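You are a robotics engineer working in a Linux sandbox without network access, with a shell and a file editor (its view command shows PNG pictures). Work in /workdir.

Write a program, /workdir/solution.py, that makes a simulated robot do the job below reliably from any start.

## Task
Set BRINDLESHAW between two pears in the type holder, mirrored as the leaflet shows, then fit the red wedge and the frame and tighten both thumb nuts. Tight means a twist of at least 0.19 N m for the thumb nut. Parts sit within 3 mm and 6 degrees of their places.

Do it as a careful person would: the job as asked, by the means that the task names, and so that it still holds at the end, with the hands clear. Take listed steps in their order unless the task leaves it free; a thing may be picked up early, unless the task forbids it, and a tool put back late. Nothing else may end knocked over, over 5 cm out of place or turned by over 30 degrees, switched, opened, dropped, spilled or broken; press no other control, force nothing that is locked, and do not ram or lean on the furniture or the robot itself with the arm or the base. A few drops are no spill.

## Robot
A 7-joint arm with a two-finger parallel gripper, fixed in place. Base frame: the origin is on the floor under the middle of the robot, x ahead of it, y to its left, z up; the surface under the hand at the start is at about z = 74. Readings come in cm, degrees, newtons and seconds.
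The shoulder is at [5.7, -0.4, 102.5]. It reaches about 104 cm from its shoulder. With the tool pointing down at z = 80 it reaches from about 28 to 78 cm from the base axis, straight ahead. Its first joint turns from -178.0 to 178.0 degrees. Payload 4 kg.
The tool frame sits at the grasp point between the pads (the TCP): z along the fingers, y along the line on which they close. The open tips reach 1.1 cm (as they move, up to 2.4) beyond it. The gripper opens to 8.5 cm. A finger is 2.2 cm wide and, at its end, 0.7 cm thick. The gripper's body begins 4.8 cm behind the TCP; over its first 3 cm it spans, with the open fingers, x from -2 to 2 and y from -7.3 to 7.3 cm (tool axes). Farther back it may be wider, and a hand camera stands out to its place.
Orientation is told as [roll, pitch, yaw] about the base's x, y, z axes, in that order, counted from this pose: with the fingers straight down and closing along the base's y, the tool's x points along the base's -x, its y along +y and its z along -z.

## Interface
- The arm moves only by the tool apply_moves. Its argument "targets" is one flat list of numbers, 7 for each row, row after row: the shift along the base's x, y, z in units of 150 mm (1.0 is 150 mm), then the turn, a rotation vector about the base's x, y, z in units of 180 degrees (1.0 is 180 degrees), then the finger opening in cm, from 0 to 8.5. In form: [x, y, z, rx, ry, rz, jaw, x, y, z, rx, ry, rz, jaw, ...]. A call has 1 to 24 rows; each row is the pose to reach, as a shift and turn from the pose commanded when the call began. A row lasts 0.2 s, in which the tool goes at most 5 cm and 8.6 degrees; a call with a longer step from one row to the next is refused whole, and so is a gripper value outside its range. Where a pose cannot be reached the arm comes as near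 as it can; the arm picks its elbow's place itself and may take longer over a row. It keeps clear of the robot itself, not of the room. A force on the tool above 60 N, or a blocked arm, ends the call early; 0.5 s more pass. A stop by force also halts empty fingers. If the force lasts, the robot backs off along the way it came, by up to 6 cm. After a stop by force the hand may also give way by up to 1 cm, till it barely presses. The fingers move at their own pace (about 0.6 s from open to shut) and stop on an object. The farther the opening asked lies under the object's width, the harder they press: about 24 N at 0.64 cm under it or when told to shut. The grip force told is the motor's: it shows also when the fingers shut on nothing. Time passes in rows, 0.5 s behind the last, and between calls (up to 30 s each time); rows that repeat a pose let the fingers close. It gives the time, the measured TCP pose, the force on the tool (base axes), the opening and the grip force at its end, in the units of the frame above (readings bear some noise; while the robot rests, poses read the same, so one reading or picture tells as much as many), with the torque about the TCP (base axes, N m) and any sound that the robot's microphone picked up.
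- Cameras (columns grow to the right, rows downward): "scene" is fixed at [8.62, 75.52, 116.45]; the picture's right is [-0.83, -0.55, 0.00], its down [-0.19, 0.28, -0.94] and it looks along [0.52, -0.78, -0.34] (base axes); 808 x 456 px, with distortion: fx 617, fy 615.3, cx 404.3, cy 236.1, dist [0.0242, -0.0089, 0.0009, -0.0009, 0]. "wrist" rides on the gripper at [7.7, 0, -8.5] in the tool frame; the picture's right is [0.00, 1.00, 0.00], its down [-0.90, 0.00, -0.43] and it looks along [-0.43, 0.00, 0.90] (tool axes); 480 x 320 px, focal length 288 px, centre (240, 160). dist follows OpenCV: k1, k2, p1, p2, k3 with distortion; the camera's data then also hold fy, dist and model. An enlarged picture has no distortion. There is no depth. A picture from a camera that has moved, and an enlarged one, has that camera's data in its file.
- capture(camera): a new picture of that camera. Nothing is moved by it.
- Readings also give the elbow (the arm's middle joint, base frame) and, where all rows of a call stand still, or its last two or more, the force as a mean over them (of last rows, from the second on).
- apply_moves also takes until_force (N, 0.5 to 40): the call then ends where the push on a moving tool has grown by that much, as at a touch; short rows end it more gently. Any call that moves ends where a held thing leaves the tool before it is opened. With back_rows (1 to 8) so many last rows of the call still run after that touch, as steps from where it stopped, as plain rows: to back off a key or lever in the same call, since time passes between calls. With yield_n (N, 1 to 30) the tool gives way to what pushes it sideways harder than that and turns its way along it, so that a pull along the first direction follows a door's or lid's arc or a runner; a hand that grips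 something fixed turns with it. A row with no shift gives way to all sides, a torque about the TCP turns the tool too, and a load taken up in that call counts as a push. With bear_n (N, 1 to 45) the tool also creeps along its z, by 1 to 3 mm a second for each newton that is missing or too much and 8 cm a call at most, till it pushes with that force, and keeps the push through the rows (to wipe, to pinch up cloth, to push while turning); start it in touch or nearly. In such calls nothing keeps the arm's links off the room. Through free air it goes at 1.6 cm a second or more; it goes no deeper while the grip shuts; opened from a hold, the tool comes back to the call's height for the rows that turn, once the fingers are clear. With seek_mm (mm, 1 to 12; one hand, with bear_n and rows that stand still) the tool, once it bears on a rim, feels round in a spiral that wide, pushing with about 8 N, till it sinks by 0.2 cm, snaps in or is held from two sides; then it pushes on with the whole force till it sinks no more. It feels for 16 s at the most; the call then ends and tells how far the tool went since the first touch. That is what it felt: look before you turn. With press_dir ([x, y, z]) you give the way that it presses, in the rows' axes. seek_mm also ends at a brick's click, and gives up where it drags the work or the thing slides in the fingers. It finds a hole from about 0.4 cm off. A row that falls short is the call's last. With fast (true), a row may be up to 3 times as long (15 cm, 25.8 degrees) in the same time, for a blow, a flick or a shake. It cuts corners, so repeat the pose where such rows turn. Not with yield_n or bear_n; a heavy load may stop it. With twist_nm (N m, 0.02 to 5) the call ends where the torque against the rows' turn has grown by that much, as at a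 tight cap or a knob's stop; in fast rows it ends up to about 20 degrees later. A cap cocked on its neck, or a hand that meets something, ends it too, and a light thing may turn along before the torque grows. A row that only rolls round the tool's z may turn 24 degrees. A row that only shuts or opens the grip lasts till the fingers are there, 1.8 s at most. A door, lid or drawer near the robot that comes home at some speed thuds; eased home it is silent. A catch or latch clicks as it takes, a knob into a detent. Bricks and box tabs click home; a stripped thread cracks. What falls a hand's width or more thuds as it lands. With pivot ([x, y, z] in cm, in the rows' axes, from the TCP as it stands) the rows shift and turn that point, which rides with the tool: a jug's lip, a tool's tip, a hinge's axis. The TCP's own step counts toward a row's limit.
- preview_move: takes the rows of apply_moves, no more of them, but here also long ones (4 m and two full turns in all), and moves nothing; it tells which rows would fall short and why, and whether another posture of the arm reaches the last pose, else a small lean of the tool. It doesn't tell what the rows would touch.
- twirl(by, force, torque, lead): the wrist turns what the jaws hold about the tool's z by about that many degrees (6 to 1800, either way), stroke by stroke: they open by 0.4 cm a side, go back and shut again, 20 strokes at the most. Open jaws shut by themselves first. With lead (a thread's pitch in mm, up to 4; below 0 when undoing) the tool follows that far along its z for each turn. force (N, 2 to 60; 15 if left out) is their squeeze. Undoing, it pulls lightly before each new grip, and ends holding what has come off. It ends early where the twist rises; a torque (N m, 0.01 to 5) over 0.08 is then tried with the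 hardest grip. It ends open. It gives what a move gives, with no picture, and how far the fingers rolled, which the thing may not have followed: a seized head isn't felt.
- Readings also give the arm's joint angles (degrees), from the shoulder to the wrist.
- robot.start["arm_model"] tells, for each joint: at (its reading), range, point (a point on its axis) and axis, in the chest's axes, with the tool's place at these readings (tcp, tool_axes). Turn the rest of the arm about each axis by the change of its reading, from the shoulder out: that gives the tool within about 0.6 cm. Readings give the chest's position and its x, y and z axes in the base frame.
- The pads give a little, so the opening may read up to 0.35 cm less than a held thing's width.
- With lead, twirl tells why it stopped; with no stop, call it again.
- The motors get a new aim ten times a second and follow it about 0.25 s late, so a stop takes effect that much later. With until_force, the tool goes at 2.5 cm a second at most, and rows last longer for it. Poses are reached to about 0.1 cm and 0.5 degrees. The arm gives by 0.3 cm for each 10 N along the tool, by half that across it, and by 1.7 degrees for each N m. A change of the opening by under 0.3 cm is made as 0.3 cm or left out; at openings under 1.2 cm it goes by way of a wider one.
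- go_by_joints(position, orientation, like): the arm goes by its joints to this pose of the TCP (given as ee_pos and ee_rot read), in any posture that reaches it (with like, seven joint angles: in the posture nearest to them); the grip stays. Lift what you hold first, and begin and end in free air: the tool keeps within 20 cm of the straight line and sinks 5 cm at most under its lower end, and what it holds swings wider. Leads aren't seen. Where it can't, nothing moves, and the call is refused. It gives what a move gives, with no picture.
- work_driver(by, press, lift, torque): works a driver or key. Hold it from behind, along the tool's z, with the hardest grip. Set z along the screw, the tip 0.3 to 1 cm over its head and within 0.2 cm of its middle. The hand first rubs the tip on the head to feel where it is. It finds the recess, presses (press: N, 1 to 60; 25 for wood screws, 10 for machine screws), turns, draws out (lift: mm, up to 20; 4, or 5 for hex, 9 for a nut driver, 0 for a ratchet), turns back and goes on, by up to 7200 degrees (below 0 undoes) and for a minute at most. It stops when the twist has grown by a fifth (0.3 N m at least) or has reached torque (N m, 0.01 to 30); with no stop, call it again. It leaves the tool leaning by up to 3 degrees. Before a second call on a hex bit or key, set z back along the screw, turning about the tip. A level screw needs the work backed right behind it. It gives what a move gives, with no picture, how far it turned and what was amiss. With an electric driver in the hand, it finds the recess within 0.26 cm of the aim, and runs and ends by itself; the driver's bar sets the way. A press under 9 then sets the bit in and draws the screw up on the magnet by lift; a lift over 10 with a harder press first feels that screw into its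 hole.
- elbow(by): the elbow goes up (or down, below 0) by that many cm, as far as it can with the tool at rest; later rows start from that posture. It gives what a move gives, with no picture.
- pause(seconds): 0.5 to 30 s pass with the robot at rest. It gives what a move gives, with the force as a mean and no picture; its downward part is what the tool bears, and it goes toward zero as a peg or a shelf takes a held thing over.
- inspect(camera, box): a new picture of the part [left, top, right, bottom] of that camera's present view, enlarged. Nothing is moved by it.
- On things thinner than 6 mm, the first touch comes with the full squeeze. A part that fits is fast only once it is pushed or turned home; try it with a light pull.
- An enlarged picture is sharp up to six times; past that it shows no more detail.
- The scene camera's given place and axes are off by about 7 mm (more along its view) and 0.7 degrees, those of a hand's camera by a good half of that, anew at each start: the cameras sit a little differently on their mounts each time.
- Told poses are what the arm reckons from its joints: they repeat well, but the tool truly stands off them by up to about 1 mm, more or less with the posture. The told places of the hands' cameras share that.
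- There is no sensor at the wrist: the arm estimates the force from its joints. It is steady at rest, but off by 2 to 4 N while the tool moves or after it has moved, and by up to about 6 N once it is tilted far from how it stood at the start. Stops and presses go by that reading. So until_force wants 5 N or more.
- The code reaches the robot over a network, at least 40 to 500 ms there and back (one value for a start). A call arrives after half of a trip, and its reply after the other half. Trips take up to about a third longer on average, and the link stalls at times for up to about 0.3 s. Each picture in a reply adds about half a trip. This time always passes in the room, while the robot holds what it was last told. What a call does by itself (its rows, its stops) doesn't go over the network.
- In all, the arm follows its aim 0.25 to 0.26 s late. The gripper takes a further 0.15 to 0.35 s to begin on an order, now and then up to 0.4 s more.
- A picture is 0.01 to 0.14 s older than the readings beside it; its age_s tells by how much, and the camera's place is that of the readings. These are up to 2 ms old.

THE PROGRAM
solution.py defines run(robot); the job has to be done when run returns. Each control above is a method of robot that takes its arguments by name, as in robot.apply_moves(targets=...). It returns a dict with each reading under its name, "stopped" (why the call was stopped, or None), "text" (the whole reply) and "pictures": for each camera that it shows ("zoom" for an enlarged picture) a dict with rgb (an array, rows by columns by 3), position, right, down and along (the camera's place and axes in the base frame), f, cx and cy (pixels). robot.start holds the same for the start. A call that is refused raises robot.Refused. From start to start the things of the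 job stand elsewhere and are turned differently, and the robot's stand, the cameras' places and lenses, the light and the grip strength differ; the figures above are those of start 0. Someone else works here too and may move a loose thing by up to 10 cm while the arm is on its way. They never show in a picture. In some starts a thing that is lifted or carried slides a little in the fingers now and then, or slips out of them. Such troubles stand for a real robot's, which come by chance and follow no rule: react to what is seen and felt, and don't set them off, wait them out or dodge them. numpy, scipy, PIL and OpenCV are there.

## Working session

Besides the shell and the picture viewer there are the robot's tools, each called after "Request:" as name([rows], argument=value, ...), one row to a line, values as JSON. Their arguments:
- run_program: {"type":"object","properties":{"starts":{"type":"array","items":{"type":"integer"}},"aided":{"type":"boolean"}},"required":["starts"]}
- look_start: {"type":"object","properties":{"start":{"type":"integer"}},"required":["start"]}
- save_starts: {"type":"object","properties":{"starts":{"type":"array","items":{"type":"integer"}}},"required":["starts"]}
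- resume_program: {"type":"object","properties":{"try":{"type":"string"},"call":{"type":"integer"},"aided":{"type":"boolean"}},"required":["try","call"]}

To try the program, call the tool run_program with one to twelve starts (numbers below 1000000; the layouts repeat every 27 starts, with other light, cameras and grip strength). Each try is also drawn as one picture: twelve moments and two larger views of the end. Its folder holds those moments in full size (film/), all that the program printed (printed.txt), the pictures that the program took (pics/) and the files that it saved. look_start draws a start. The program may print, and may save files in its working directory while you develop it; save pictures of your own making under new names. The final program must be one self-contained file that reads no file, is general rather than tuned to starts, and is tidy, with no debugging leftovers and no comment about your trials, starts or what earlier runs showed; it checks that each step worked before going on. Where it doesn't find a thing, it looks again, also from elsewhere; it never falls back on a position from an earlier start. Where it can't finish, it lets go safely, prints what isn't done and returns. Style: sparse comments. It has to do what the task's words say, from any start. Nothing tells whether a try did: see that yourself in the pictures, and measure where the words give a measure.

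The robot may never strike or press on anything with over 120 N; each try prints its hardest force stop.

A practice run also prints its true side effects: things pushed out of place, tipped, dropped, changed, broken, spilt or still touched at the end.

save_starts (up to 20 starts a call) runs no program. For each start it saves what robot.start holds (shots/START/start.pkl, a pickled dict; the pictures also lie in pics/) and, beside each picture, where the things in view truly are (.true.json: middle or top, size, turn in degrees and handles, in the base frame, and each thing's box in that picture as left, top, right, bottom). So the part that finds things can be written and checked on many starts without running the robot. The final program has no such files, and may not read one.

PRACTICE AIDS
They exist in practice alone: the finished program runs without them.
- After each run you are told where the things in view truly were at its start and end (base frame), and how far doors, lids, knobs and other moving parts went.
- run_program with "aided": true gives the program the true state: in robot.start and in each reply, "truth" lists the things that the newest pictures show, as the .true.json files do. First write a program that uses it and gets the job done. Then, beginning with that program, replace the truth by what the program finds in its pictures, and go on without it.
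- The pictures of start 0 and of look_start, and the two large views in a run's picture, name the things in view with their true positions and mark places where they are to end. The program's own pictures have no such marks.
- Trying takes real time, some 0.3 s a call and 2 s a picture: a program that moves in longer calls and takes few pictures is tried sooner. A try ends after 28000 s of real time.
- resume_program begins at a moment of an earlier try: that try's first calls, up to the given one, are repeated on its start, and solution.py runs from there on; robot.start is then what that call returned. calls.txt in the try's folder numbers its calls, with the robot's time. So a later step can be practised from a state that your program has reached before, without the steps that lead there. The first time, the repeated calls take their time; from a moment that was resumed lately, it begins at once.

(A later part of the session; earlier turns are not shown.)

```bash
cd /workdir && wc -l part1.py part2.py && cat part2.py
```

```text
  746 part1.py
  707 part2.py
 1453 total


class Job:
    # Points on the outside of the gripper, its camera and the wrist, in the hand's axes.
    HULL = np.array([[x, side * y, z] for side in (-1, 1) for x, y, z in (
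        (2, 6.8, 5), (-2, 6.8, 5), (-10.3, 2.5, 8), (3.3, 3.3, 10), (-9, 4.5, 18))])

    def __init__(self, robot):
        self.arm, self.reader = Arm(robot), Reader()
        self.table, self.holder = TABLE_GUESS, None
        self.horizon = np.full(360, 200.0)  # by bearing, how far off the leaflets' feet stand
        self.sightings = []
        self.held = self.grip = self.held_width = None
        self.blocked_grasps = []
        self.wedge_fell = False
        self.fitted = []

    # Getting about

    def clear(self, hand):
        """Whether this pose is in reach and keeps off the leaflets, which lean back."""
        points = transform(hand, self.HULL)
        room = self.horizon[np.round(bearing(points.T)).astype(int)]
        room = room + 0.33 * (points[:, 2] - self.table) - 0.5
        return self.arm.reaches(hand) and (np.hypot(*points.T[:2]) < room).all()

    def carry_height(self):
        return self.table + PLATE_HEIGHT + 2.8

    def travel(self, hand, jaw=None):
        """To a pose over the table, keeping within reach and off the leaflets."""
        start, goal = self.arm.aim.copy(), unwound(hand)
        radius = min(58, self.horizon.min() - 12)
        upright = [np.r_[aim[:4], 0, 0] for aim in (start, goal)]
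        around = [np.r_[radius * heading(bearing(aim))[:2], aim[2:]]
                  for aim in (start, (start + goal) / 2, goal)]
        for stops in ([], upright, around):
            route = [start, *stops, goal]
            if all(self.clear(pose(*a + k * (b - a)))
                   for a, b in zip(route, route[1:]) for k in np.arange(1, 20) / 20):
                break
        for stop in route[1:]:
            self.checked(self.arm.go(stop, jaw, rest=2 if stop is goal else 0))

    def holding(self):
        return self.held and self.arm.reading["width"] > self.held_width - 0.4

    def checked(self, arrived):
        if self.held and not self.holding():
            raise Trouble(f"{self.held.name} left the fingers")
        if not arrived:
            raise Trouble(f"a move ended early ({self.arm.reading['stopped'] or 'out of reach'})")

    def rise(self):
        low = self.carry_height() + 3.5 - self.arm.aim[2]
        if low > 0:
            self.arm.shift([0, 0, low], step=2)

    # Looking

    def look_down(self, point, height):
        """Brings the camera over a point, or as near to that as it gets."""
        point = np.r_[point[:2], self.table]
        easy = np.r_[55 * heading(bearing(point))[:2], self.table]
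        for share, yaw in itertools.product(np.linspace(0, 1, 25), (180, 250)):
            hand = camera_above(point + share * (easy - point), height, yaw)
            if self.clear(hand):
                break
        if self.arm.is_folded():
            self.arm.shift([0, 0, max(0, self.table + 30 - self.arm.aim[2])])
            self.arm.unfold()
        self.travel(hand, 8.5)
        self.arm.raise_elbow()

    def sweep(self, radius):
        views, bearings = [], np.arange(-54, 49, 17)
        for angle in bearings if bearing(self.arm.aim) < 0 else bearings[::-1]:
            self.look_down(radius * heading(angle), 47)
            views += [self.arm.picture(), self.arm.enlarged([120, 0, 360, 160]),
                      self.arm.enlarged([120, 125, 360, 285])]
        return views

    def survey(self):
        """Finds the holder, calibrates the camera on it and notes where things lie."""
        self.arm.unfold()
        for radius, angle in itertools.product((50, 58, 44), (-12, 14, -38)):
            self.look_down(radius * heading(angle), 47)
            view = self.arm.picture()
            shares = view.rgb / (view.rgb.mean(-1, keepdims=True) + 1e-3)
            self.arm.tint *= np.median(shares[:200], axis=(0, 1))
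            if any(self.measure_holder(T) for T in find_holders(view, self.table + PLATE_HEIGHT)):
                break
        else:
            raise Stuck("the type holder was not found")
        self.look_down(self.holder[:3, 3], 47)
        views = self.sweep(61)
        for view in views[::3]:
            self.note_leaflets(view)
        for view in views:
            self.note(view)
        print('DBG holder', numbers(self.holder), numbers(self.arm.mount), self.arm.tint, 'horizon', self.horizon[np.arange(-50, 50, 5)].round())  #DBG
        print('DBG seen', ' '.join(f'{n}({T[0,3]:.0f},{T[1,3]:.0f})' for n, T, q in self.sightings))  #DBG
        import pickle; pickle.dump(dict(holder=self.holder, mount=self.arm.mount, tint=self.arm.tint, horizon=self.horizon, sightings=self.sightings, start={k: v for k, v in self.arm.robot.start.items() if k != 'pictures'}), open('state.pkl', 'wb'))  #DBG

    def measure_holder(self, rough):
        if wrap(numbers(rough)[3] - bearing(rough[:, 3])) > 0:
            rough = rough @ pose(yaw=180)
        views = []
        stances = [(0, 0, 7), (0, 30, -7), (-90, 30, -7), (-90, 0, 7), (-180, 0, 7), (-180, 30, -7)]
        for side in (-1, 1):
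            end = transform(rough, [13 * side, 0, 0])
            for yaw, pitch, aside in stances[::-side]:
                camera = pose(*end, numbers(rough)[3] + yaw, pitch - CAMERA_TILT)
                hand = hand_for(camera @ pose(0, aside * side, 18))
                if self.clear(hand):
                    self.travel(hand)
                    views.append(self.arm.picture(end, 8))
        if len(views) < 8:
            return False
        mount, holder, quality = calibrate(views, rough)
        print('DBG calibrated', len(views), quality)  #DBG
        if quality < 0.75:
            return False
        self.arm.mount, self.holder, self.table = mount, holder, holder[2, 3] - PLATE_HEIGHT
        return True

    def note_leaflets(self, view):
        """They are the large white things behind the holder."""
        if abs(view.pose[1, 3] - self.holder[1, 3]) > 36:
            return
        plan = Plan(view, self.table, 0.2)
        count, labels = cv2.connectedComponents(plan.white(0.02, 1.6))
        for label in range(1, count):
            points = plan.points(np.argwhere(labels == label)[:, ::-1])
            behind = transform(np.linalg.inv(self.holder), points)[:, 1].min() > 12
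            if behind and np.ptp(points, axis=0).max() > 6:
                np.minimum.at(self.horizon, np.round(bearing(points.T)).astype(int),
                              np.hypot(*points.T[:2]))

    def detect(self, view, names, level=0.0):
        """Name, rough pose and likeness of the loose parts that stand this far over the table."""
        floor, found = self.table + level, []
        if set(names) & set(FACES):
            found += self.reader.find(view, floor + TRAY_FLOOR)
        for kind in ("sort", "nut"):
            if f"fallen {kind}" in names:
                found += [(f"fallen {kind}", T, 0.5) for T, _, _ in find_fallen(view, floor, kind)]
        if "wedge" in names:
            found += find_wedges(view, floor + TRAY_FLOOR)
        if "nut" in names:
            found += find_nuts(view, floor)
        if "frame" in names:
            found += find_frames(view, floor + REST_HEIGHT)
        return [(name, T, likeness) for name, T, likeness in found
                if name in names and np.hypot(*T[:2, 3]) < self.horizon[round(bearing(T[:, 3]))]
                and not self.is_fitted(name, view, T)]

    def is_fitted(self, name, view, T):
        """Whether a sighting lies on the line of sight to a part that is in place already."""
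        places = [place for other, place in self.fitted if other == name]
        return any(np.linalg.norm(view.on_plane(view.project(PARTS[name].top(place)[None]),
                                                PARTS[name].top(T)[2])[0, :2] - T[:2, 3]) < 1
                   for place in places)

    def note(self, view):
        names = [*PARTS, "fallen sort", "fallen nut"] if view.focal > 1.5 * FOCAL else ["frame"]
        for sighting in self.detect(view, names):
            self.remember(*sighting)

    def remember(self, name, T, likeness=1.0):
        rivals = [s for s in self.sightings if s[0] == name and apart(s[1], T) < 1.5 and likeness < 1]
        self.forget(name, T)
        self.sightings.insert(0, max([(name, T, likeness)] + rivals, key=lambda s: s[2]))

    def forget(self, name, T):
        self.sightings = [s for s in self.sightings if s[0] != name or apart(s[1], T) > 1.5]

    def glance(self, point):
        self.look_down(point, 40)
        self.note(self.arm.picture())
        for box in ([0, 10, 270, 190], [210, 10, 480, 190], [120, 125, 360, 285]):
            self.note(self.arm.enlarged(box))

    def candidates(self, name):
        """Where a part may lie: where it was last seen, then as ever wider searches show."""
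        names = (name, f"fallen {PARTS[name].kind}")
        last = next((T for seen, T, _ in self.sightings if seen == name), None)
        if last is None:
            last = self.holder
        else:
            self.forget(name, last)
            yield last
        for radius in (None, 61, 48, 72, 38):
            if radius is None:
                self.glance(last[:3, 3])
            else:
                for view in self.sweep(radius):
                    self.note(view)
            known = [s for s in self.sightings if s[0] in names]
            known.sort(key=lambda s: apart(s[1], last) + 8 * (s[0] != name))
            print('DBG candidates', name, radius, [(s[0], s[1][:2, 3].round(1).tolist()) for s in known])  #DBG
            for seen, T, _ in known[:6]:
                self.forget(seen, T)
                yield T

    def examine(self, part, rough):
        """The exact pose of a part that should lie under the fingers, or None."""
        if part.name == "frame":
            T, quality = fit([self.arm.enlarged(FRAME_VIEW)], part.face(), rough,
                             (0.4, 0.4, 0.3, 8, 0.5, 2), 0.6)
            print('DBG examine frame', numbers(T), round(quality, 2), numbers(rough))  #DBG
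            return T if quality > 0.7 else rough if lean(rough) > 3 else None
        view = self.arm.picture(part.top(rough), 5)
        level = rough[2, 3] - self.table - TRAY_FLOOR * (part.name != "nut")
        found = [T for _, T, _ in self.detect(view, [part.name], level)] + [rough]
        turns = range(0, 180, 30) if part.name == "wedge" else (0,)
        for tilt, guess in itertools.product((0, 8), found):
            slack = (0.4, 0.4, 0.3, 8 * bool(part.turn), tilt, tilt)
            T, quality = max((fit([view], part, guess @ pose(yaw=yaw), slack, 0.3) for yaw in turns),
                             key=lambda result: result[1])
            if quality > (0.8 if tilt else 0.65) and lean(T) < 40:
                if part.name in "NS" and relative(rough, T)[0, 0] < 0:
                    T = T @ pose(yaw=180)
                print('DBG examine', part.name, numbers(T), round(quality, 2))  #DBG
                return T
        print('DBG examine failed', part.name, numbers(rough), len(found), quality)  #DBG
        return None

    def held_pose(self, view=None):
        """The pose of what the fingers hold, as the camera shows it."""
        part, hand = self.held.held(), self.arm.hand()
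        if view is None and part.name == "frame":
            view = self.arm.enlarged(FRAME_VIEW)
        elif view is None:
            view = self.arm.picture(transform(hand @ self.grip, [0, 0, 0.7 * part.height]), 4.5)
        turn = bool(part.turn)
        slack = (0.05, 0.05, 0.05, 0.5 * turn, 0.3, 0.2)
        T, quality = fit([view], part, hand @ self.grip, slack, 0.2)
        best = T, quality + 0.05
        slides = itertools.product((0, -0.4, 0.4, -0.8, 0.8), (0, -0.5), (0, -15, 15))
        for x, z, pitch in slides:
            guess = hand @ pose(x, 0, z - 2, 0, pitch) @ pose(z=2) @ self.grip
            slack = (0.4, 0.1, 0.3, 1.0 * turn, 5, 0.3)
            best = max(best, fit([view], part, guess, slack, 0.3), key=lambda result: result[1])
            if best[1] > 0.8:
                break
        print('DBG held', part.name, numbers(relative(self.grip, relative(hand, best[0]))), round(best[1], 2), 'tight', round(quality, 2), 'SLID' * bool(quality + 0.05 < best[1]), self.arm.reading['time_s'])  #DBG
        if best[1] < 0.5:
            raise Trouble(f"{part.name} is not seen in the fingers")
        self.grip = relative(hand, best[0])
        return best[0]

    # Taking and putting down

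    def working_grasps(self, part, T):
        """Upright grasps from which a part can be fitted, the best first."""
        height = part.tips + tip_reach(part.depth)
        if part.name == "nut":
            out = bearing(T[:, 3]) - numbers(T)[3]
            return [T @ pose(z=height, yaw=out + yaw)
                    for yaw in (180, 150, 210, 120, 240, 90, 270, 60, 300, 30, 330)]
        if part.name == "frame":
            # Off its middle, so that the camera sees an end of the window.
            return [T @ pose(yaw=yaw) @ pose(-3.5, 0, height) for yaw in (0, 180)]
        # The pads stay behind the side that will meet the line.
        margin = 0.25 if part.name == "wedge" else 0.08
        return [T @ pose(min(0, part.width / 2 - margin - PAD_HALF), 0, height, yaw)
                for yaw in (0, 180)]

    def fetching_grasps(self, part, T):
        """Grasps and their widths for parts that are askew, hemmed in, far off or near a leaflet."""
        if part.name == "frame":
            rail, roll = (part.depth - WINDOW_SIZE[1]) / 2, numbers(T)[5]
            sides = (1, -1) if roll > 0 else (-1, 1)
            return [(T @ pose(0, side * (part.depth - rail) / 2, 0, 0, 0, -share * roll)
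                     @ pose(yaw=yaw) @ pose(-1, 0, tip_reach(rail) + 0.05), rail)
                    for side in sides for share in (0.4, 1.0) for yaw in (0, 180)]
        out = bearing(T[:, 3]) + 180 - numbers(T)[3]
        if part.name == "nut":
            options = [(out + yaw, part.depth) for yaw in (0, -25, 25, -50, 50)]
        else:
            yaws = sorted((0, 90, 180, 270), key=lambda yaw: abs(wrap(yaw - out)))[:2]
            options = [(yaw, part.width if yaw % 180 else part.depth) for yaw in yaws]
        return [(T @ pose(yaw=yaw) @ pose(0.5 if pitch else PAD_HALF, 0, 0.7 * part.tips, 0, pitch)
                 @ pose(-PAD_HALF, 0, tip_reach(width)), width)
                for pitch in (CAMERA_TILT, 35, 0) for yaw, width in options]

    def hover(self, hand, T):
        return lifted(hand, max(self.carry_height() - T[2, 3], 3))

    def plan_grasp(self, part, T, above):
        """The part's pose, the hand's, the width to grip, and whether it can be fitted so."""
        if part.turn == 180 and relative(self.holder, T)[0, 0] < 0:
            T = T @ pose(yaw=180)
        options = [(hand, part.depth, True) for hand in self.working_grasps(part, T)]
< truncated lines 300-381 >
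...elf, part):
        """Ends with the part lifted in a grasp from which it can be fitted."""
        for _ in range(3):
            T, hand, width, working = self.find(part)
            self.grasp(part, T, hand, width)
            if working:
                return
            self.put_aside()
        raise Trouble(f"{part.name} could not be brought into reach")

    def facing(self, T, yaw):
        """Pose T turned so that the hand, with the held part there, has this yaw."""
        return T @ pose(yaw=yaw - numbers(T @ np.linalg.inv(self.grip))[3])

    def carry(self, T):
        """Brings the held part to hover over pose T."""
        self.travel(self.hover(T @ np.linalg.inv(self.grip), T))

    def bring(self, T, height, **options):
        """Moves the held part to this height over pose T; False if it touched something."""
        arrived = self.arm.adjust(lifted(T, height) @ np.linalg.inv(self.grip), **options)
        self.checked(True)
        print('DBG  bring', round(height, 2), arrived, numbers(relative(T, pose(*self.arm.measured()) @ self.grip)), self.arm.reading['wrist_force'])  #DBG
        return arrived

    def height_over(self, T):
        return (pose(*self.arm.measured()) @ self.grip)[2, 3] - T[2, 3]

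    def release(self):
        self.remember(self.held.name, self.arm.hand() @ self.grip)
        self.held = None
        self.arm.set_jaw(self.held_width + 1.0)

    def put_aside(self):
        """Stands the held part on the free table in front of the holder; gives that place."""
        spots = [transform(self.holder, [x, -11.5, -PLATE_HEIGHT]) for x in (0, 7, -7, 13, -13)]
        spot = max(spots, key=lambda spot: min(
            [6] + [np.linalg.norm(spot[:2] - T[:2, 3]) for _, T, _ in self.sightings]))
        if self.held.name == "frame":
            goals = [self.holder @ pose(0, -11.5, -PLATE_HEIGHT)]
        else:
            yaws = (270, 90) if lean(self.grip) > 45 else (180, 225, 135, 270, 90)
            goals = [self.facing(pose(*spot), bearing(spot) + yaw) for yaw in yaws]
        goal = max(goals, key=lambda T: self.clear(T @ np.linalg.inv(self.grip)))
        self.carry(goal)
        if self.held.top_edges is not None:
            with contextlib.suppress(Trouble):
                self.held_pose()
        if self.bring(goal, 1.0, step=0.5, rest=0, until_force=7):
            self.bring(goal, -0.8, step=0.15, until_force=5)
        self.release()
        self.rise()
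        return goal

    # Pieces that have fallen over

    def locate_fallen(self, part, rough):
        """An overhead view of a fallen piece near this place, its pose there and its size."""
        for _ in range(3):
            self.look_down(rough[:3, 3], 31)
            above = self.arm.picture(rough[:3, 3], 18)
            found = find_fallen(above, self.table, part.kind)
            if not found:
                return None
            T, length, width = min(found, key=lambda f: apart(f[0], rough))
            print('DBG fallen', numbers(T), length, width)  #DBG
            if apart(T, rough) < 1.5:
                return above, T, (length, width)
            rough = T
        return None

    def rescue(self, part, rough):
        """Stands a fallen piece up on the free table; gives its place, or None if none is there."""
        found = self.locate_fallen(part, rough)
        if found is None:
            return None
        place = found[1]
        x, y = relative(self.holder, place)[:2, 3]
        if abs(x) > 14 or not -15 < y < -9:
            place = self.fetch_fallen(part.name, *found)
        for _ in range(4):
            found = self.locate_fallen(part, place)
            if found is None:
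                return place
            self.forget(part.name, place)
            T = self.way_up(part, found[1])
            if lean(T) < 45:
                self.wedge_fell &= part.name != "wedge"
                return T
            place = self.tumble(part, T, found[1])
        raise Trouble(f"{part.name} could not be stood up")

    def way_up(self, part, place):
        """The pose of a fallen part on the free table."""
        if part.name == "nut":
            side = np.sign(place[:3, 1] @ heading(bearing(place[:, 3])))
            return place @ pose(z=part.width / 2, roll=90 * side) @ pose(z=-part.height / 2)
        views = []
        for yaw in sorted(range(0, 360, 90), key=lambda yaw: unwound(place @ pose(yaw=yaw))[3]):
            self.travel(place @ pose(yaw=yaw) @ pose(0, 0, 1, 0, -15) @ pose(z=8), 4)
            views.append(self.arm.picture(transform(place, [0, 0, 1]), 5))
        return resting_pose(views, Fallen(part), place)

    def fetch_fallen(self, name, above, T, size):
        """Brings a piece to the free table, feeling for the level on which it lies."""
        lump = Part(name, (*size, 2.0), 0.2, None)
        T, hand, width, _ = self.plan_grasp(lump, T, above)
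        self.remember(name, T)
        self.travel(self.hover(hand, T), width + 1.4)
        if not self.arm.adjust(hand, step=0.4, until_force=7):
            self.arm.shift([0, 0, 0.3])
        reading = self.arm.set_jaw(max(0, width - 1.2))
        print('DBG fetch fallen', reading, self.arm.reading['grasp_force'], self.arm.aim)  #DBG
        if abs(reading - width) > 0.7:
            self.blocked_grasps.append(hand)
            raise Trouble(f"the fingers did not close on the fallen {name}")
        self.forget(name, T)
        self.held, self.held_width, self.grip = lump, reading, relative(hand, T)
        self.rise()
        return self.put_aside()

    def tumble(self, part, T, place):
        """Sets a piece down again a quarter turn nearer to upright."""
        corners = part.box(T)
        middle = pose(*corners.mean(0)[:2], self.table, numbers(place)[3])
        # Its top has to point along -x, the side that comes up.
        base = min((middle @ pose(yaw=yaw) for yaw in range(0, 360, 90)),
                   key=lambda B: B[:3, 0] @ T[:3, 2] + 0.1 * B[:3, 0] @ heading(bearing(T[:, 3])))
        length, width, height = np.ptp(transform(np.linalg.inv(base), corners), axis=0)
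        hand = base @ pose(length / 2 - 2.4, 0, 0.12, 0, -20) @ pose(PAD_HALF, 0, tip_reach(width))
        self.travel(self.hover(hand, base), width + 1.2)
        turned = base @ pose(length / 2, 0, height / 2, 0, -90)
        self.grasp(Part(part.name, (height, width, length), 0, None), turned, hand, width)
        return self.put_aside()

    # The steps

    def place(self, index):
        return self.holder @ place_in_slot(index)

    def done_with(self, name, T):
        self.forget(name, T)
        self.fitted.append((name, T))

    def offset_in_slot(self, index):
        """How far a piece in view is from its place, or None if it does not sit there."""
        part, goal = PARTS[LINE[index]], self.place(index)
        view = self.arm.picture(part.top(goal), 4.5)
        T, quality = fit([view], part.face(), goal, (0.3, 0.1, 0, 3, 0, 0), 0.3)
        off = numbers(relative(goal, T))
        print('DBG set', part.name, off, round(quality, 2))  #DBG
        return off if quality > 0.45 and abs(off[0]) < 0.27 and abs(off[1]) < 0.15 else None

    def set_piece(self, index):
        part = PARTS[LINE[index]]
        self.take(part)
        self.carry(self.place(index) @ pose(-4, -8))
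        for aside in (0, 0.08, -0.08, 0.16, -0.16):
            goal = self.place(index) @ pose(y=aside)
            self.carry(goal @ pose(x=-4))
            self.held_pose()
            beside = goal @ pose(x=-abs(aside) if part.name == "wedge" else -0.3)
            self.checked(self.bring(beside, 2.9, step=1.5))
            if self.bring(beside, 1.0, step=0.8, until_force=8):
                self.bring(beside, 0.15, step=0.2, until_force=12)
            if self.height_over(goal) < 0.43:
                break
            print('DBG BLOCKED')  #DBG
            self.rise()
        else:
            raise Trouble(f"{part.name} does not go into the slot")
        self.bring(goal, 0.15, step=0.1, until_force=8)
        self.bring(goal, -0.5, step=0.1, until_force=7)
        self.release()
        self.arm.shift([0, 0, 3], step=1)
        off = self.offset_in_slot(index)
        if off is None:
            raise Trouble(f"{part.name} does not sit in its place")
        self.done_with(part.name, self.place(index))
        if part.name != "wedge":
            self.holder = self.holder @ pose(y=0.4 * off[1])

    def review_line(self):
        """Strikes pieces off the line's end until one is found to sit in its place."""
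        while 0 < len(self.fitted) < len(LINE):
            place = self.fitted[-1][1]
            self.travel(self.hover(place @ pose(z=3.3), place), 4)
            if self.offset_in_slot(len(self.fitted) - 1) is not None:
                break
            self.remember(*self.fitted.pop())

    def align_frame(self, nudge):
        """Steers the held frame over the line as the camera shows both; gives its goal."""
        goal, line = self.holder @ nudge, line_of_faces()
        for _ in range(4):
            self.checked(self.bring(goal, 2.0, step=0.3))
            view = self.arm.enlarged([6, 0, 474, 312])
            T, quality = fit([view], line, self.holder, (0.1, 0.1, 0, 0, 0, 0), 0.15)
            print('DBG line', numbers(relative(self.holder, T)), quality)  #DBG
            if quality > 0.5:
                goal = self.holder @ pose(y=relative(self.holder, T)[1, 3]) @ nudge
            off = numbers(relative(goal, self.held_pose(view)))
            print('DBG frame off', off)  #DBG
            if (np.abs(off[[0, 1, 3, 4]]) < [0.04, 0.02, 0.1, 0.5]).all():
                break
        return goal

    def fit_frame(self):
        frame = PARTS["frame"]
        self.take(frame)
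        self.carry(self.holder)
        self.held_pose()
        for x, y, yaw in ((0, 0, 0), (0.04, 0, 0), (0, 0.03, 0), (0, -0.03, 0), (0, 0, 0.15),
                          (0, 0, -0.15), (-0.06, 0, 0), (0.08, 0, 0), (0, 0.06, 0), (0, -0.06, 0)):
            goal = self.align_frame(pose(0.03 + x, y, 0, yaw))
            self.bring(goal, -0.4, step=0.15, until_force=7)
            if self.height_over(goal) < 0.2:
                break
            print('DBG frame blocked')  #DBG
            self.checked(self.arm.shift([0, 0, 2.4 - self.height_over(goal)], step=0.5))
            self.held_pose()
        else:
            raise Trouble("the frame does not go over the line")
        self.release()
        self.rise()
        self.look_down(self.holder[:3, 3], 31)
        T, quality = fit([self.arm.picture()], frame, self.holder, (0.3, 0.3, 0.3, 1, 0, 0), 0.3)
        print('DBG frame sits', numbers(relative(self.holder, T)), quality)  #DBG
        if quality < 0.5 or np.abs(relative(self.holder, T)[:3, 3]).max() > 0.5:
            raise Trouble("the frame does not sit in its place")
        self.done_with("frame", self.holder)

    def nut_height(self, seat, height):
        """How far over its seat the nut on a stud stands."""
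        nut, guess = PARTS["nut"], lifted(seat, height)
        T, quality = fit([self.arm.picture(nut.top(guess), 5)], nut, guess,
                         (0.04, 0.04, 0.5, 0, 1, 1), 0.4)
        print('DBG nut', numbers(relative(seat, T)), round(quality, 2))  #DBG
        if quality < 0.5 or apart(T, seat) > 0.2 or lean(T) > 4:
            raise Trouble("the nut does not sit on its stud")
        return T[2, 3] - seat[2, 3]

    def fit_nut(self, side):
        nut = PARTS["nut"]
        seat = self.holder @ pose(side * STUD_PLACE, 0, PARTS["frame"].height)
        self.take(nut)
        goal = self.facing(seat, bearing(seat[:, 3]) + 290)
        self.carry(lifted(goal, 1))
        self.held_pose()
        self.checked(self.bring(goal, 1.4, step=0.5))
        self.bring(goal, 0.2, step=0.15, until_force=6)
        height = self.height_over(goal)
        for k in range(1, 4):
            self.bring(goal @ pose(yaw=-70 * k), height - 0.1 - 0.02 * k, rest=0)
        self.release()

        def turn(height, **options):
            level = seat[2, 3] + height + 0.2 + tip_reach(nut.width)
            self.arm.go(np.r_[seat[:2, 3], level, self.arm.aim[3], 0, 0])
            return self.arm.twirl(**options)

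        height = self.nut_height(seat, height)
        for _ in range(7):
            stopped = turn(height, by=1080, force=15, torque=0.15, lead=1.0)
            height = self.nut_height(seat, height - 0.1)
            if stopped and height < 0.15:
                break
        else:
            raise Stuck("a thumb nut does not run down")
        for _ in range(3):
            if turn(0, by=120, force=60, torque=0.4) or turn(0, by=90, force=60, torque=0.22):
                break
        else:
            print("A thumb nut may not be tight: the fingers slip on it")
        self.done_with("nut", seat)
        self.rise()

    def next_step(self):
        done = len(self.fitted)
        if self.holder is None or not (self.sightings or self.fitted):
            self.survey()
        elif done < len(LINE):
            self.set_piece(done)
        elif done == len(LINE):
            self.fit_frame()
        else:
            self.fit_nut(1 if done == len(LINE) + 1 else -1)

    def let_go(self):
        """Ends with empty fingers, clear of the work."""
        if self.holding():
            self.rise()
            self.put_aside()
        elif self.held:
            self.wedge_fell |= self.held.name == "wedge"
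            self.remember(self.held.name, pose(*self.arm.aim[:2], self.table))
            self.held = None
        else:
            self.arm.set_jaw(self.arm.reading["width"] + 1)
        self.rise()

    def run(self):
        troubles, unsettled = collections.Counter(), False
        while len(self.fitted) < len(ORDER):
            try:
                if unsettled:
                    self.let_go()
                    self.review_line()
                    unsettled = False
                self.next_step()
            except (Trouble, self.arm.robot.Refused) as trouble:
                print(f"Trying again: {trouble}")
                print('DBG TROUBLE', trouble, self.arm.reading['time_s'], self.arm.aim, self.arm.reading['joint angles'])  #DBG
                troubles[len(self.fitted)] += 1
                unsettled = True
                if troubles[len(self.fitted)] >= 12:
                    raise Stuck(f"{ORDER[len(self.fitted)]} failed twelve times") from trouble


def run(robot):
    np.set_printoptions(precision=2, suppress=True, linewidth=200)  #DBG
    job = Job(robot)
    try:
        job.run()
        print("Done: the line is set and wedged, the frame is on and both nuts are tightened.")
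    except Stuck as reason:
        with contextlib.suppress(Trouble, robot.Refused):
            job.let_go()
        print(f"Stopped: {reason}. Not fitted: {', '.join(ORDER[len(job.fitted):])}.")
    with contextlib.suppress(robot.Refused):
        job.arm.shift([0, 0, max(0, job.table + 22 - job.arm.aim[2])])
```

```bash
cd /workdir && cat build.py resume.py tmp/inject.py tmp/body.py
```

```text
import sys,re
final='--final' in sys.argv
s=''.join(open(f).read() for f in ('part1.py','part2.py')).replace('#FACES#\n',open('faces.txt').read())
if final:
    s=''.join(l for l in s.splitlines(True) if not l.rstrip().endswith('#DBG'))
else:
    s=s.replace("print('DBG ","dbg('")
    s+='''

def dbg(*a):
    with open('log.txt','a') as f: print(*a,file=f)
'''
open('solution.py','w').write(s)
# usage: resume.py run body.py  -> solution.py that restores the Job state of that run and runs body(job)
import sys,pickle,base64,subprocess
subprocess.run(['python3','build.py','part1.py','part2.py'])
S=open(f'runs/{sys.argv[1]}/state.pkl','rb').read()
s=open('solution.py').read()
s+=f'''

{open(sys.argv[2]).read()}

def run(robot):
    import pickle,base64
    np.set_printoptions(precision=2, suppress=True, linewidth=200)
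    S=pickle.loads(base64.b64decode({base64.b64encode(S)!r}))
    robot.start.setdefault('arm_model',S['start']['arm_model'])
    job=Job(robot)
    job.holder,job.arm.mount,job.horizon,job.sightings,job.arm.tint=S['holder'],S['mount'],S['horizon'],S['sightings'],S['tint']
    job.table=job.holder[2,3]-PLATE_HEIGHT
    body(job)
'''
open('solution.py','w').write(s)
def restore(job, n):
    for i, name in enumerate(ORDER[:n]):
        job.fitted.append((name, job.place(i) if i < len(LINE) else job.holder))
    job.sightings = [s for s in job.sightings if s[0] not in ORDER[:n]]

def inject(job, plan):
    carry = job.carry
    def dropping(T):
        k = len(job.fitted)
        if plan.get(k) and job.held.top_edges is not None and lean(job.grip) < 5:
            x, y, z, yaw, pitch, roll = plan[k].pop(0)
            p = transform(job.holder, [x, y, 0])
            job.travel(pose(p[0], p[1], 85, bearing(p) + yaw))
            job.arm.go(np.r_[p[:2], 85, job.arm.aim[3], pitch, roll])
            job.arm.go(np.r_[p[:2], z, job.arm.aim[3:]])
            dbg('INJECT', job.held.name, job.arm.aim, job.arm.reading['time_s'])
            job.arm.set_jaw(job.held_width + 3); job.arm.shift([0, 0, 5]); job.arm.set_jaw(0.0); job.arm.set_jaw(0.0)
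            job.checked(True)
        carry(T)
    job.carry = dropping
def restore(job, n):
    for i, name in enumerate(ORDER[:n]):
        job.fitted.append((name, job.place(i) if i < len(LINE) else job.holder))
    job.sightings = [s for s in job.sightings if s[0] not in ORDER[:n]]

def inject(job, plan):
    carry = job.carry
    def dropping(T):
        k = len(job.fitted)
        if plan.get(k) and job.held.top_edges is not None and lean(job.grip) < 5:
            x, y, z, yaw, pitch, roll = plan[k].pop(0)
            p = transform(job.holder, [x, y, 0])
            job.travel(pose(p[0], p[1], 85, bearing(p) + yaw))
            job.arm.go(np.r_[p[:2], 85, job.arm.aim[3], pitch, roll])
            job.arm.go(np.r_[p[:2], z, job.arm.aim[3:]])
            dbg('INJECT', job.held.name, job.arm.aim, job.arm.reading['time_s'])
            job.arm.set_jaw(job.held_width + 3); job.arm.shift([0, 0, 5]); job.arm.set_jaw(0.0); job.arm.set_jaw(0.0)
            job.checked(True)
        carry(T)
    job.carry = dropping
def body(job):
    restore(job, 15)
    carry = job.carry
    plan = [(3, 3.2), (16.2,0), (-3, 3.0), (6, 2.6), (8.9, 9), (0, -2.6), (14, 0.25)]
    def dropping(T):
        if plan and job.held.name == 'nut' and T[2, 3] > 76:
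            x, y = plan.pop(0)
            G = T.copy(); G[:2, 3] = transform(job.holder, [x, y, 0])[:2]
            carry(G)
            dbg('INJECT', x, y, job.arm.aim, job.arm.reading['time_s'])
            job.arm.set_jaw(job.held_width + 1.5); job.arm.shift([0, 0, 5]); job.arm.set_jaw(0.0); job.arm.set_jaw(0.0)
            job.checked(True)
        carry(T)
    job.carry = dropping
    ORDER[16:] = []
    job.run()
```

```bash
cd /workdir && sed -n 292,385p part2.py
```

```text
        """The part's pose, the hand's, the width to grip, and whether it can be fitted so."""
        if part.turn == 180 and relative(self.holder, T)[0, 0] < 0:
            T = T @ pose(yaw=180)
        options = [(hand, part.depth, True) for hand in self.working_grasps(part, T)]
        options += [(hand, width, False) for hand, width in self.fetching_grasps(part, T)]
        options = [(hand, width, working) for hand, width, working in options
                   if abs(wrap(numbers(hand)[3] - bearing(hand[:, 3]))) > 20
                   and self.clear(hand) and self.clear(self.hover(hand, T))]
        if not options:
            raise Unreachable(f"{part.name} is out of reach")

        def hindrance(option):
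            hand, width, _ = option
            failures = sum(apart(hand, other) < 1 and abs(relative(hand, other)[1, 1]) > 0.95
                           for other in self.blocked_grasps)
            if T[2, 3] > self.table + 1.1:
                return failures
            feet = transform(hand, [[x, side * (width / 2 + y), -tip_reach(width)]
                                    for side in (-1, 1) for x in np.linspace(-1.3, 1.3, 9)
                                    for y in np.linspace(0.4, 1.6, 5)])
            feet[:, 2] = T[2, 3]
            on_base = (np.abs(transform(np.linalg.inv(self.holder), feet)[:, :2]) < BASE_HALF).all(1)
            return failures + on_base.mean() + max(0.1, clutter(above, T[:3, 3], feet))

        print('DBG crowding', np.array([hindrance(o) for o in options]))  #DBG
        return T, *min(options, key=hindrance)

    def approach(self, part, rough):
        """Brings the open hand over a part; gives its grasp, or None if it does not stand there."""
        self.look_down(rough[:3, 3], 40 if part.name == "frame" else 31)
        above = self.arm.picture(part.top(rough), 40 if part.name == "frame" else 18)
        for level in (0, PLATE_HEIGHT, PLATE_HEIGHT + 1.5):
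            found = [T for _, T, _ in self.detect(above, [part.name], level)]
            if found:
                break
        else:
            print('DBG not seen from above', part.name, numbers(rough))  #DBG
            return None
        T = min(found, key=lambda T: apart(T, rough))
        if part.name in "NS":
            self.look_down(T[:3, 3], 21)
            T = right_way_up(self.arm.picture(part.top(T), 3), part, T)
        for _ in range(3):
            self.forget(part.name, T)
            T, hand, width, _ = self.plan_grasp(part, T, above)
            self.travel(self.hover(hand, T), width + 1.2)
            T = self.examine(part, T)
            if T is None:
                return None
            plan = self.plan_grasp(part, T, above)
            off = numbers(relative(hand, plan[1]))
            if np.abs(off[:3]).max() < 1.2 and np.abs(off[3:]).max() < 10:
                return plan
        return None

    def find(self, part):
        for rough in self.candidates(part.name):
            with contextlib.suppress(Unreachable):
                doubtful = part.name == "wedge" and self.wedge_fell
                plan = None if doubtful else self.approach(part, rough)
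                if not plan and part.name != "frame":
                    rough = self.rescue(part, rough)
                    plan = rough is not None and self.approach(part, rough)
                if plan:
                    return plan
        raise Stuck(f"{part.name} was not found within reach")

    def grasp(self, part, T, hand, width):
        """Comes down from over a part, shuts the fingers on it and lifts it."""
        self.remember(part.name, T)
        self.checked(self.arm.adjust(lifted(hand, 2.4), jaw=width + 1.0, step=1.5, rest=0))
        if not self.arm.adjust(hand, step=0.5, until_force=8):
            if self.arm.aim[2] > hand[2, 3] + 0.5:
                self.blocked_grasps.append(hand)
                raise Trouble(f"the fingers met something on their way to {part.name}")
            self.arm.shift([0, 0, 0.1])
        reading = self.arm.set_jaw(width - 0.8)
        print('DBG gripped', part.name, reading, self.arm.reading['grasp_force'], self.arm.aim, self.arm.reading['wrist_force'], self.arm.reading['time_s'])  #DBG
        if abs(reading - width + 0.1) > 0.3:
            self.blocked_grasps.append(hand)
            raise Trouble(f"the fingers did not close on {part.name}")
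        self.forget(part.name, T)
        self.held, self.held_width, self.grip = part, reading, relative(self.arm.hand(), T)
        self.checked(self.arm.adjust(self.hover(hand, T), step=1.5))

    def take(self, part):
        """Ends with the part lifted in a grasp from which it can be fitted."""
        for _ in range(3):
            T, hand, width, working = self.find(part)
            self.grasp(part, T, hand, width)
            if working:
                return
            self.put_aside()
        raise Trouble(f"{part.name} could not be brought into reach")
```

```bash
cd /workdir && sed -n 1,380p part1.py
```

```text
"""Sets a mirrored line of foil type, wedges it, fits the frame and tightens its nuts.

Units are cm and degrees. Poses are 4x4 matrices in the base frame. A part's origin is the
middle of its foot, with x along the line of type and z up. The hand's origin is the TCP, with
z up when the fingers point down, y along their closing line and the camera on the -x side.
"""
import collections
import contextlib
import itertools

import cv2
import numpy as np
from scipy.ndimage import gaussian_filter1d
from scipy.optimize import least_squares
from scipy.spatial.transform import Rotation

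LINE = ["*", *"BRINDLESHAW", "*", "wedge"]  # from the holder's right end; * is a pear
ORDER = [*LINE, "frame", "nut", "nut"]

PLATE_SIZE = (31.6, 4.6)
PLATE_HEIGHT = 2.6
BASE_HALF = (17.5, 4.2)
SLOT_END = 10.45
SLOT_DEPTH = 0.6
WINDOW_SIZE = (20.92, 2.1)
STUD_PLACE = 14.0
TRAY_FLOOR = 0.4
REST_HEIGHT = 1.4
TABLE_GUESS = 74.0

PAD_HALF = 1.1
CAMERA_TILT = 25.5
CAMERA_PLACE = (-7.69, 0.0, 8.42)
PICTURE_SIZE = np.array([480, 320])
FOCAL = 288.0
FRAME_VIEW = (100, 0, 380, 187)

# Width of each sort, and the outline of its face as seen from above, in 0.01 mm.
#FACES#

BRIGHT = (0.5, 0.5, 0.0)
PALE = (0.0, 0.0, 1.0)
DARK = (0.0, 0.0, -1.0)
RED = (0.7, -1.4, 0.7)
BLUE = (-0.6, 0.0, 1.0)
WARM = (1.0, 0.0, -1.0)
COLD = (-1.0, 0.0, 1.0)
YELLOW = (-1.0, 2.0, -1.0)


class Trouble(Exception):
    """A step went wrong and may be tried again."""


class Unreachable(Trouble):
    """No grasp of a part is within reach."""


class Stuck(Exception):
    """The job cannot go on."""


def pose(x=0.0, y=0.0, z=0.0, yaw=0.0, pitch=0.0, roll=0.0):
    T = np.eye(4)
    T[:3, :3] = Rotation.from_euler("ZYX", [yaw, pitch, roll], degrees=True).as_matrix()
    T[:3, 3] = x, y, z
    return T


def numbers(T):
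    """x, y, z, yaw, pitch and roll of a pose."""
    yaw = np.arctan2(T[1, 0], T[0, 0])
    pitch = np.arctan2(-T[2, 0], np.hypot(T[0, 0], T[1, 0]))
    return np.r_[T[:3, 3], np.degrees([yaw, pitch, np.arctan2(T[2, 1], T[2, 2])])]


def relative(A, B):
    return np.linalg.inv(A) @ B


def transform(T, points):
    return np.asarray(points, float) @ T[:3, :3].T + T[:3, 3]


def wrap(angle, period=360):
    return (angle + period / 2) % period - period / 2


def bearing(point):
    return np.degrees(np.arctan2(point[1], point[0]))


def heading(angle):
    return np.array([np.cos(np.radians(angle)), np.sin(np.radians(angle)), 0.0])


def apart(A, B):
    return np.linalg.norm(A[:2, 3] - B[:2, 3])


def lean(T):
    return np.degrees(np.arccos(np.clip(T[2, 2], -1, 1)))


def rectangle(length, width):
    return np.array([[-1, -1], [1, -1], [1, 1], [-1, 1]]) * [length / 2, width / 2]


def circle(radius, sides=40):
    return radius * np.array([heading(a)[:2] for a in np.arange(sides) * 360 / sides])


def raised(polygon, z):
    return np.c_[polygon, np.full(len(polygon), z)]


def segments(corners):
    return list(zip(corners, np.roll(corners, -1, axis=0)))


def edge_points(lines, colour, step):
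    """Rows of point, direction and colour mix; the mix is higher to the left of each line."""
    rows = [np.zeros((0, 9))]
    for a, b in lines:
        length = np.linalg.norm(b - a)
        count = max(1, round(length / step))
        points = a + (np.arange(count)[:, None] + 0.5) / count * (b - a)
        rows.append(np.c_[points, np.tile(np.r_[(b - a) / length, colour], (count, 1))])
    return np.vstack(rows)


class Part:
    """Size and visible edges of a part.

    tips is the fingertips' height over its foot, turn the angle after which it looks the same.
    """

    def __init__(self, name, size, tips, edges, turn=360):
        self.name, self.tips, self.top_edges, self.turn = name, tips, edges, turn
        self.width, self.depth, self.height = size
        self.kind = "sort" if name in FACES else name

    def edges(self, view, T):
        return self.top_edges

    def held(self):
        """The part as seen between the pads."""
        return self

    def face(self):
        """The part as seen when its neighbours hide all but its top."""
        return Part(self.name, (self.width, self.depth, self.height), 0, self.top_edges)

    def top(self, T):
        return transform(T, [0, 0, self.height])

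    def box(self, T):
        """The corners of the box that holds it."""
        return transform(T, np.vstack([raised(rectangle(self.width, self.depth), z)
                                       for z in (0, self.height)]))


class Block(Part):
    """A convex part, whose silhouette counts as well."""

    corners = None

    def silhouette(self, view, T):
        pixels = view.project(transform(T, self.corners)).astype(np.float32)
        return segments(self.corners[cv2.convexHull(pixels, True, True, False)[:, 0]])


class Sort(Block):
    def __init__(self, name):
        width, text = FACES[name]
        self.outline = [np.array([p.split(",") for p in loop.split()], float) / 1000
                     for loop in text.split("/")]
        lines = [line for loop in self.outline for line in segments(raised(loop, 2.3))]
        super().__init__(name, (width, 2.0, 2.3), 0.85, edge_points(lines, BRIGHT, 0.06),
                         180 if name in "HIO" else 360)
        self.corners = np.vstack([raised(rectangle(width, 2.0), z) for z in (0, 2.1)])

    def edges(self, view, T):
        foot = [(a, b) for a, b in self.silhouette(view, T) if a[2] == b[2] == 0]
        return np.vstack([self.top_edges, edge_points(foot, DARK, 0.08)])


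class Wedge(Block):
    """From above, its tapered foot hardly shows."""

    FOOT = raised(rectangle(0.6, 1.75), 0)

    def __init__(self, hidden_above=np.inf):
        self.corners = np.vstack([raised(rectangle(1.1, 1.94), 0.5),
                                  raised(rectangle(1.09, 1.98), 2.0)])
        self.hidden_above = hidden_above
        top = edge_points(segments(self.corners[4:]), (1.3, -0.7, 0), 0.06)
        super().__init__("wedge", (1.1, 2.0, 2.0), 0.85, top, 180)

    def edges(self, view, T):
        outer = self.silhouette(view, T)
        known = {(*a, *b) for a, b in outer}
        inner = [(a, b) for a, b in segments(self.corners[4:]) if (*a, *b) not in known]
        edges = np.vstack([edge_points(outer, RED, 0.06), edge_points(inner, (1, 0, 0), 0.06)])
        return edges[(np.abs(edges[:, 4]) > 0.9) | (edges[:, 2] < self.hidden_above)]

    def held(self):
        return Wedge(hidden_above=self.tips)


class Fallen(Block):
    """A sort or the wedge, any way up on the bare table."""

    def __init__(self, part):
        wedge = part.name == "wedge"
        super().__init__(part.name, (part.width, part.depth, part.height), 0,
                         part.top_edges[:0] if wedge else part.top_edges)
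        self.corners = np.vstack([part.corners, Wedge.FOOT]) if wedge else part.corners

    def edges(self, view, T):
        eye = relative(T, view.pose)[:3, 3]
        outline = edge_points(self.silhouette(view, T), WARM, 0.06)
        return np.vstack([outline, self.top_edges]) if eye[2] > 0.5 * np.linalg.norm(eye) else outline


class Frame(Part):
    def __init__(self):
        outer = segments(raised(rectangle(*PLATE_SIZE), 0.6))
        window = segments(raised(rectangle(*WINDOW_SIZE)[::-1], 0.6))
        holes = [line for x in (-STUD_PLACE, STUD_PLACE)
                 for line in segments(raised(circle(0.365, 20)[::-1] + [x, 0], 0.6))]
        edges = np.vstack([edge_points(outer[::2] + window[::2], BLUE, 0.25),
                           edge_points(outer[1::2] + window[1::2] + holes, BLUE, 0.1)])
        super().__init__("frame", (*PLATE_SIZE, 0.6), 0.1, edges, 180)

    def edges(self, view, T):
        """Its outline from any side: where a wall shows, that is the wall's foot."""
        edges, eye = self.top_edges.copy(), relative(T, view.pose)[:3, 3]
        edges[np.cross(edges[:, 3:6], eye - edges[:, :3])[:, 2] < 0, 2] = 0
        edges[:, 6:] = COLD
        return edges

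    def held(self):
        return self.face()


def make_parts():
    parts = {part.name: part for part in [*map(Sort, FACES), Wedge(), Frame()]}
    plate = segments(raised(rectangle(*PLATE_SIZE), 0))
    edges = np.vstack([edge_points(plate[::2], PALE, 0.25), edge_points(plate[1::2], PALE, 0.1)])
    parts["holder"] = Part("holder", (*PLATE_SIZE, 0), 0, edges, 180)
    rings = segments(raised(circle(1.205, 72), 1.0)) + segments(raised(circle(0.33)[::-1], 1.0))
    parts["nut"] = Part("nut", (2.55, 2.55, 1.0), 0.25, edge_points(rings, BRIGHT, 1), 0)
    return parts


PARTS = make_parts()


def place_in_slot(index):
    """A piece's pose relative to the holder; the slot's play is shared out along the line."""
    widths = [PARTS[name].width for name in LINE[:index + 1]]
    play = 0.2 if LINE[index] == "wedge" else 0.07 + 0.006 * index
    return pose(SLOT_END - sum(widths) + widths[-1] / 2 - play, 0, -SLOT_DEPTH)


def line_of_faces():
    rows = []
    for index, name in enumerate(LINE[:-1]):
        edges = PARTS[name].top_edges[::2]
        rows.append(np.c_[transform(place_in_slot(index), edges[:, :3]), edges[:, 3:]])
    return Part("line", (2 * SLOT_END, 2.0, 1.7), 0, np.vstack(rows))


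class View:
    """A hand-camera picture. mount is the camera's true pose relative to its told one."""

    def __init__(self, picture, mount, tint=1.0):
        self.rgb = np.float32(picture["rgb"]) / np.float32(tint)
        self.focal = picture["f"]
        self.centre = np.array([picture["cx"], picture["cy"]]) - 0.5
        self.told = np.eye(4)
        axes = np.array([picture["right"], picture["down"], picture["along"]]).T
        self.told[:3, :3] = Rotation.from_matrix(axes).as_matrix()
        self.told[:3, 3] = picture["position"]
        self.pose = self.told @ mount

    def project(self, points):
        local = (points - self.pose[:3, 3]) @ self.pose[:3, :3]
        return self.focal * local[..., :2] / np.maximum(local[..., 2:], 0.1) + self.centre

    def on_plane(self, pixels, z):
        rays = np.c_[(np.asarray(pixels) - self.centre) / self.focal, np.ones(len(pixels))]
        rays = rays @ self.pose[:3, :3].T
        return self.pose[:3, 3] + rays * (z - self.pose[2, 3]) / np.minimum(rays[:, 2:], -0.2)

    def sample(self, pixels, rgb=None):
        """Colours at these pixels; NaN outside the picture."""
        pixels = pixels.astype(np.float32)
        return cv2.remap(self.rgb if rgb is None else rgb, pixels[..., 0], pixels[..., 1],
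                         cv2.INTER_LINEAR, borderValue=(np.nan,) * 3)


class Plan:
    """A picture redrawn as a map of one level plane."""

    def __init__(self, view, z, cell):
        corners = view.on_plane(rectangle(*PICTURE_SIZE) + PICTURE_SIZE / 2, z)
        self.z, self.cell, self.origin = z, cell, corners.min(0)[:2]
        columns, rows = (np.ptp(corners, axis=0)[:2] / cell).astype(int) + 1
        grid = self.points(np.stack(np.meshgrid(np.arange(columns), np.arange(rows)), -1))
        shrink = cell * view.focal / np.linalg.norm(corners.mean(0) - view.pose[:3, 3])
        smooth = cv2.GaussianBlur(view.rgb, (0, 0), 0.4 * shrink) if shrink > 1.5 else None
        rgb = view.sample(view.project(grid), smooth)
        self.seen = np.isfinite(rgb[..., 0])
        self.rgb = np.nan_to_num(rgb)

    def points(self, cells):
        xy = self.origin + np.asarray(cells, float) * self.cell
        return np.concatenate([xy, np.full(xy.shape[:-1] + (1,), self.z)], -1)

    def mix(self, colour):
        return self.rgb @ np.float32(colour)

    def disc(self, diameter):
        return cv2.getStructuringElement(cv2.MORPH_ELLIPSE, (int(diameter / self.cell) | 1,) * 2)

    def white(self, blur, contrast):
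        """Where it is colourless and this much brighter than the grey table."""
        rgb = cv2.GaussianBlur(self.rgb, (0, 0), blur / self.cell)
        low = rgb.min(-1)
        grey = low > 0.84 * rgb.max(-1)
        white = np.uint8(grey & (low > contrast * np.median(low[grey] if grey.any() else low)))
        return cv2.morphologyEx(white, cv2.MORPH_OPEN, self.disc(0.5))

    def boxes(self, mask):
        """Middle, yaw of the long side, length and width of each blob."""
        found = []
        for contour in cv2.findContours(mask.astype(np.uint8), cv2.RETR_EXTERNAL,
                                        cv2.CHAIN_APPROX_SIMPLE)[0]:
            middle, (a, b), angle = cv2.minAreaRect(contour)
            found.append((self.points(middle), angle if a > b else angle + 90,
                          (max(a, b) + 1) * self.cell, (min(a, b) + 1) * self.cell))
        return found


class Match:
    """Where a picture shows the edges of a part, looked for within reach of pose T."""

    def __init__(self, view, part, T, reach):
        edges = part.edges(view, T)
        points = transform(T, edges[:, :3])
        pixels = view.project(points)
        along = view.project(points + 0.01 * edges[:, 3:6] @ T[:3, :3].T) - pixels
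        normals = np.c_[-along[:, 1], along[:, 0]]
        normals /= np.linalg.norm(normals, axis=1, keepdims=True) + 1e-9
        scale = view.focal / np.linalg.norm(points - view.pose[:3, 3], axis=1)
        inside = ((pixels > 4) & (pixels < PICTURE_SIZE - 5)).all(1)
        span = max(3, int(reach * np.median(scale[inside]))) if inside.any() else 3
        steps = np.arange(-span, span + 0.1, 0.5)
        colours = view.sample(pixels[:, None] + steps[:, None] * normals[:, None])
        profile = (colours * edges[:, None, 6:]).sum(-1)
        fall = np.nan_to_num(-2 * gaussian_filter1d(profile, 1.8, 1, order=1, mode="nearest"))
        peaks = (fall[:, 1:-1] >= fall[:, :-2]) & (fall[:, 1:-1] > fall[:, 2:])
        best = (peaks * fall[:, 1:-1] * (1 - 0.5 * (steps[1:-1] / span) ** 2)).argmax(1)
        rows = np.arange(len(edges))
        before, peak, after = (fall[rows, best + k] for k in range(3))
        offset = steps[best + 1] + 0.25 * (before - after) / np.minimum(before - 2 * peak + after,
                                                                        -1e-6)
        good = inside & peaks[rows, best] & (peak > 4)
        self.view, self.visible = view, inside.sum()
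        self.points, self.normals, self.scale = edges[good, :3], normals[good], scale[good]
        self.pixels = pixels[good] + offset[good, None] * self.normals

    def errors(self, T, spread=0.0):
        """Distances from the edges seen, in cm. spread is how far, in pixels, they bleed out."""
        off = self.view.project(transform(T, self.points)) - self.pixels
        return ((off * self.normals).sum(1) + spread) / self.scale
```

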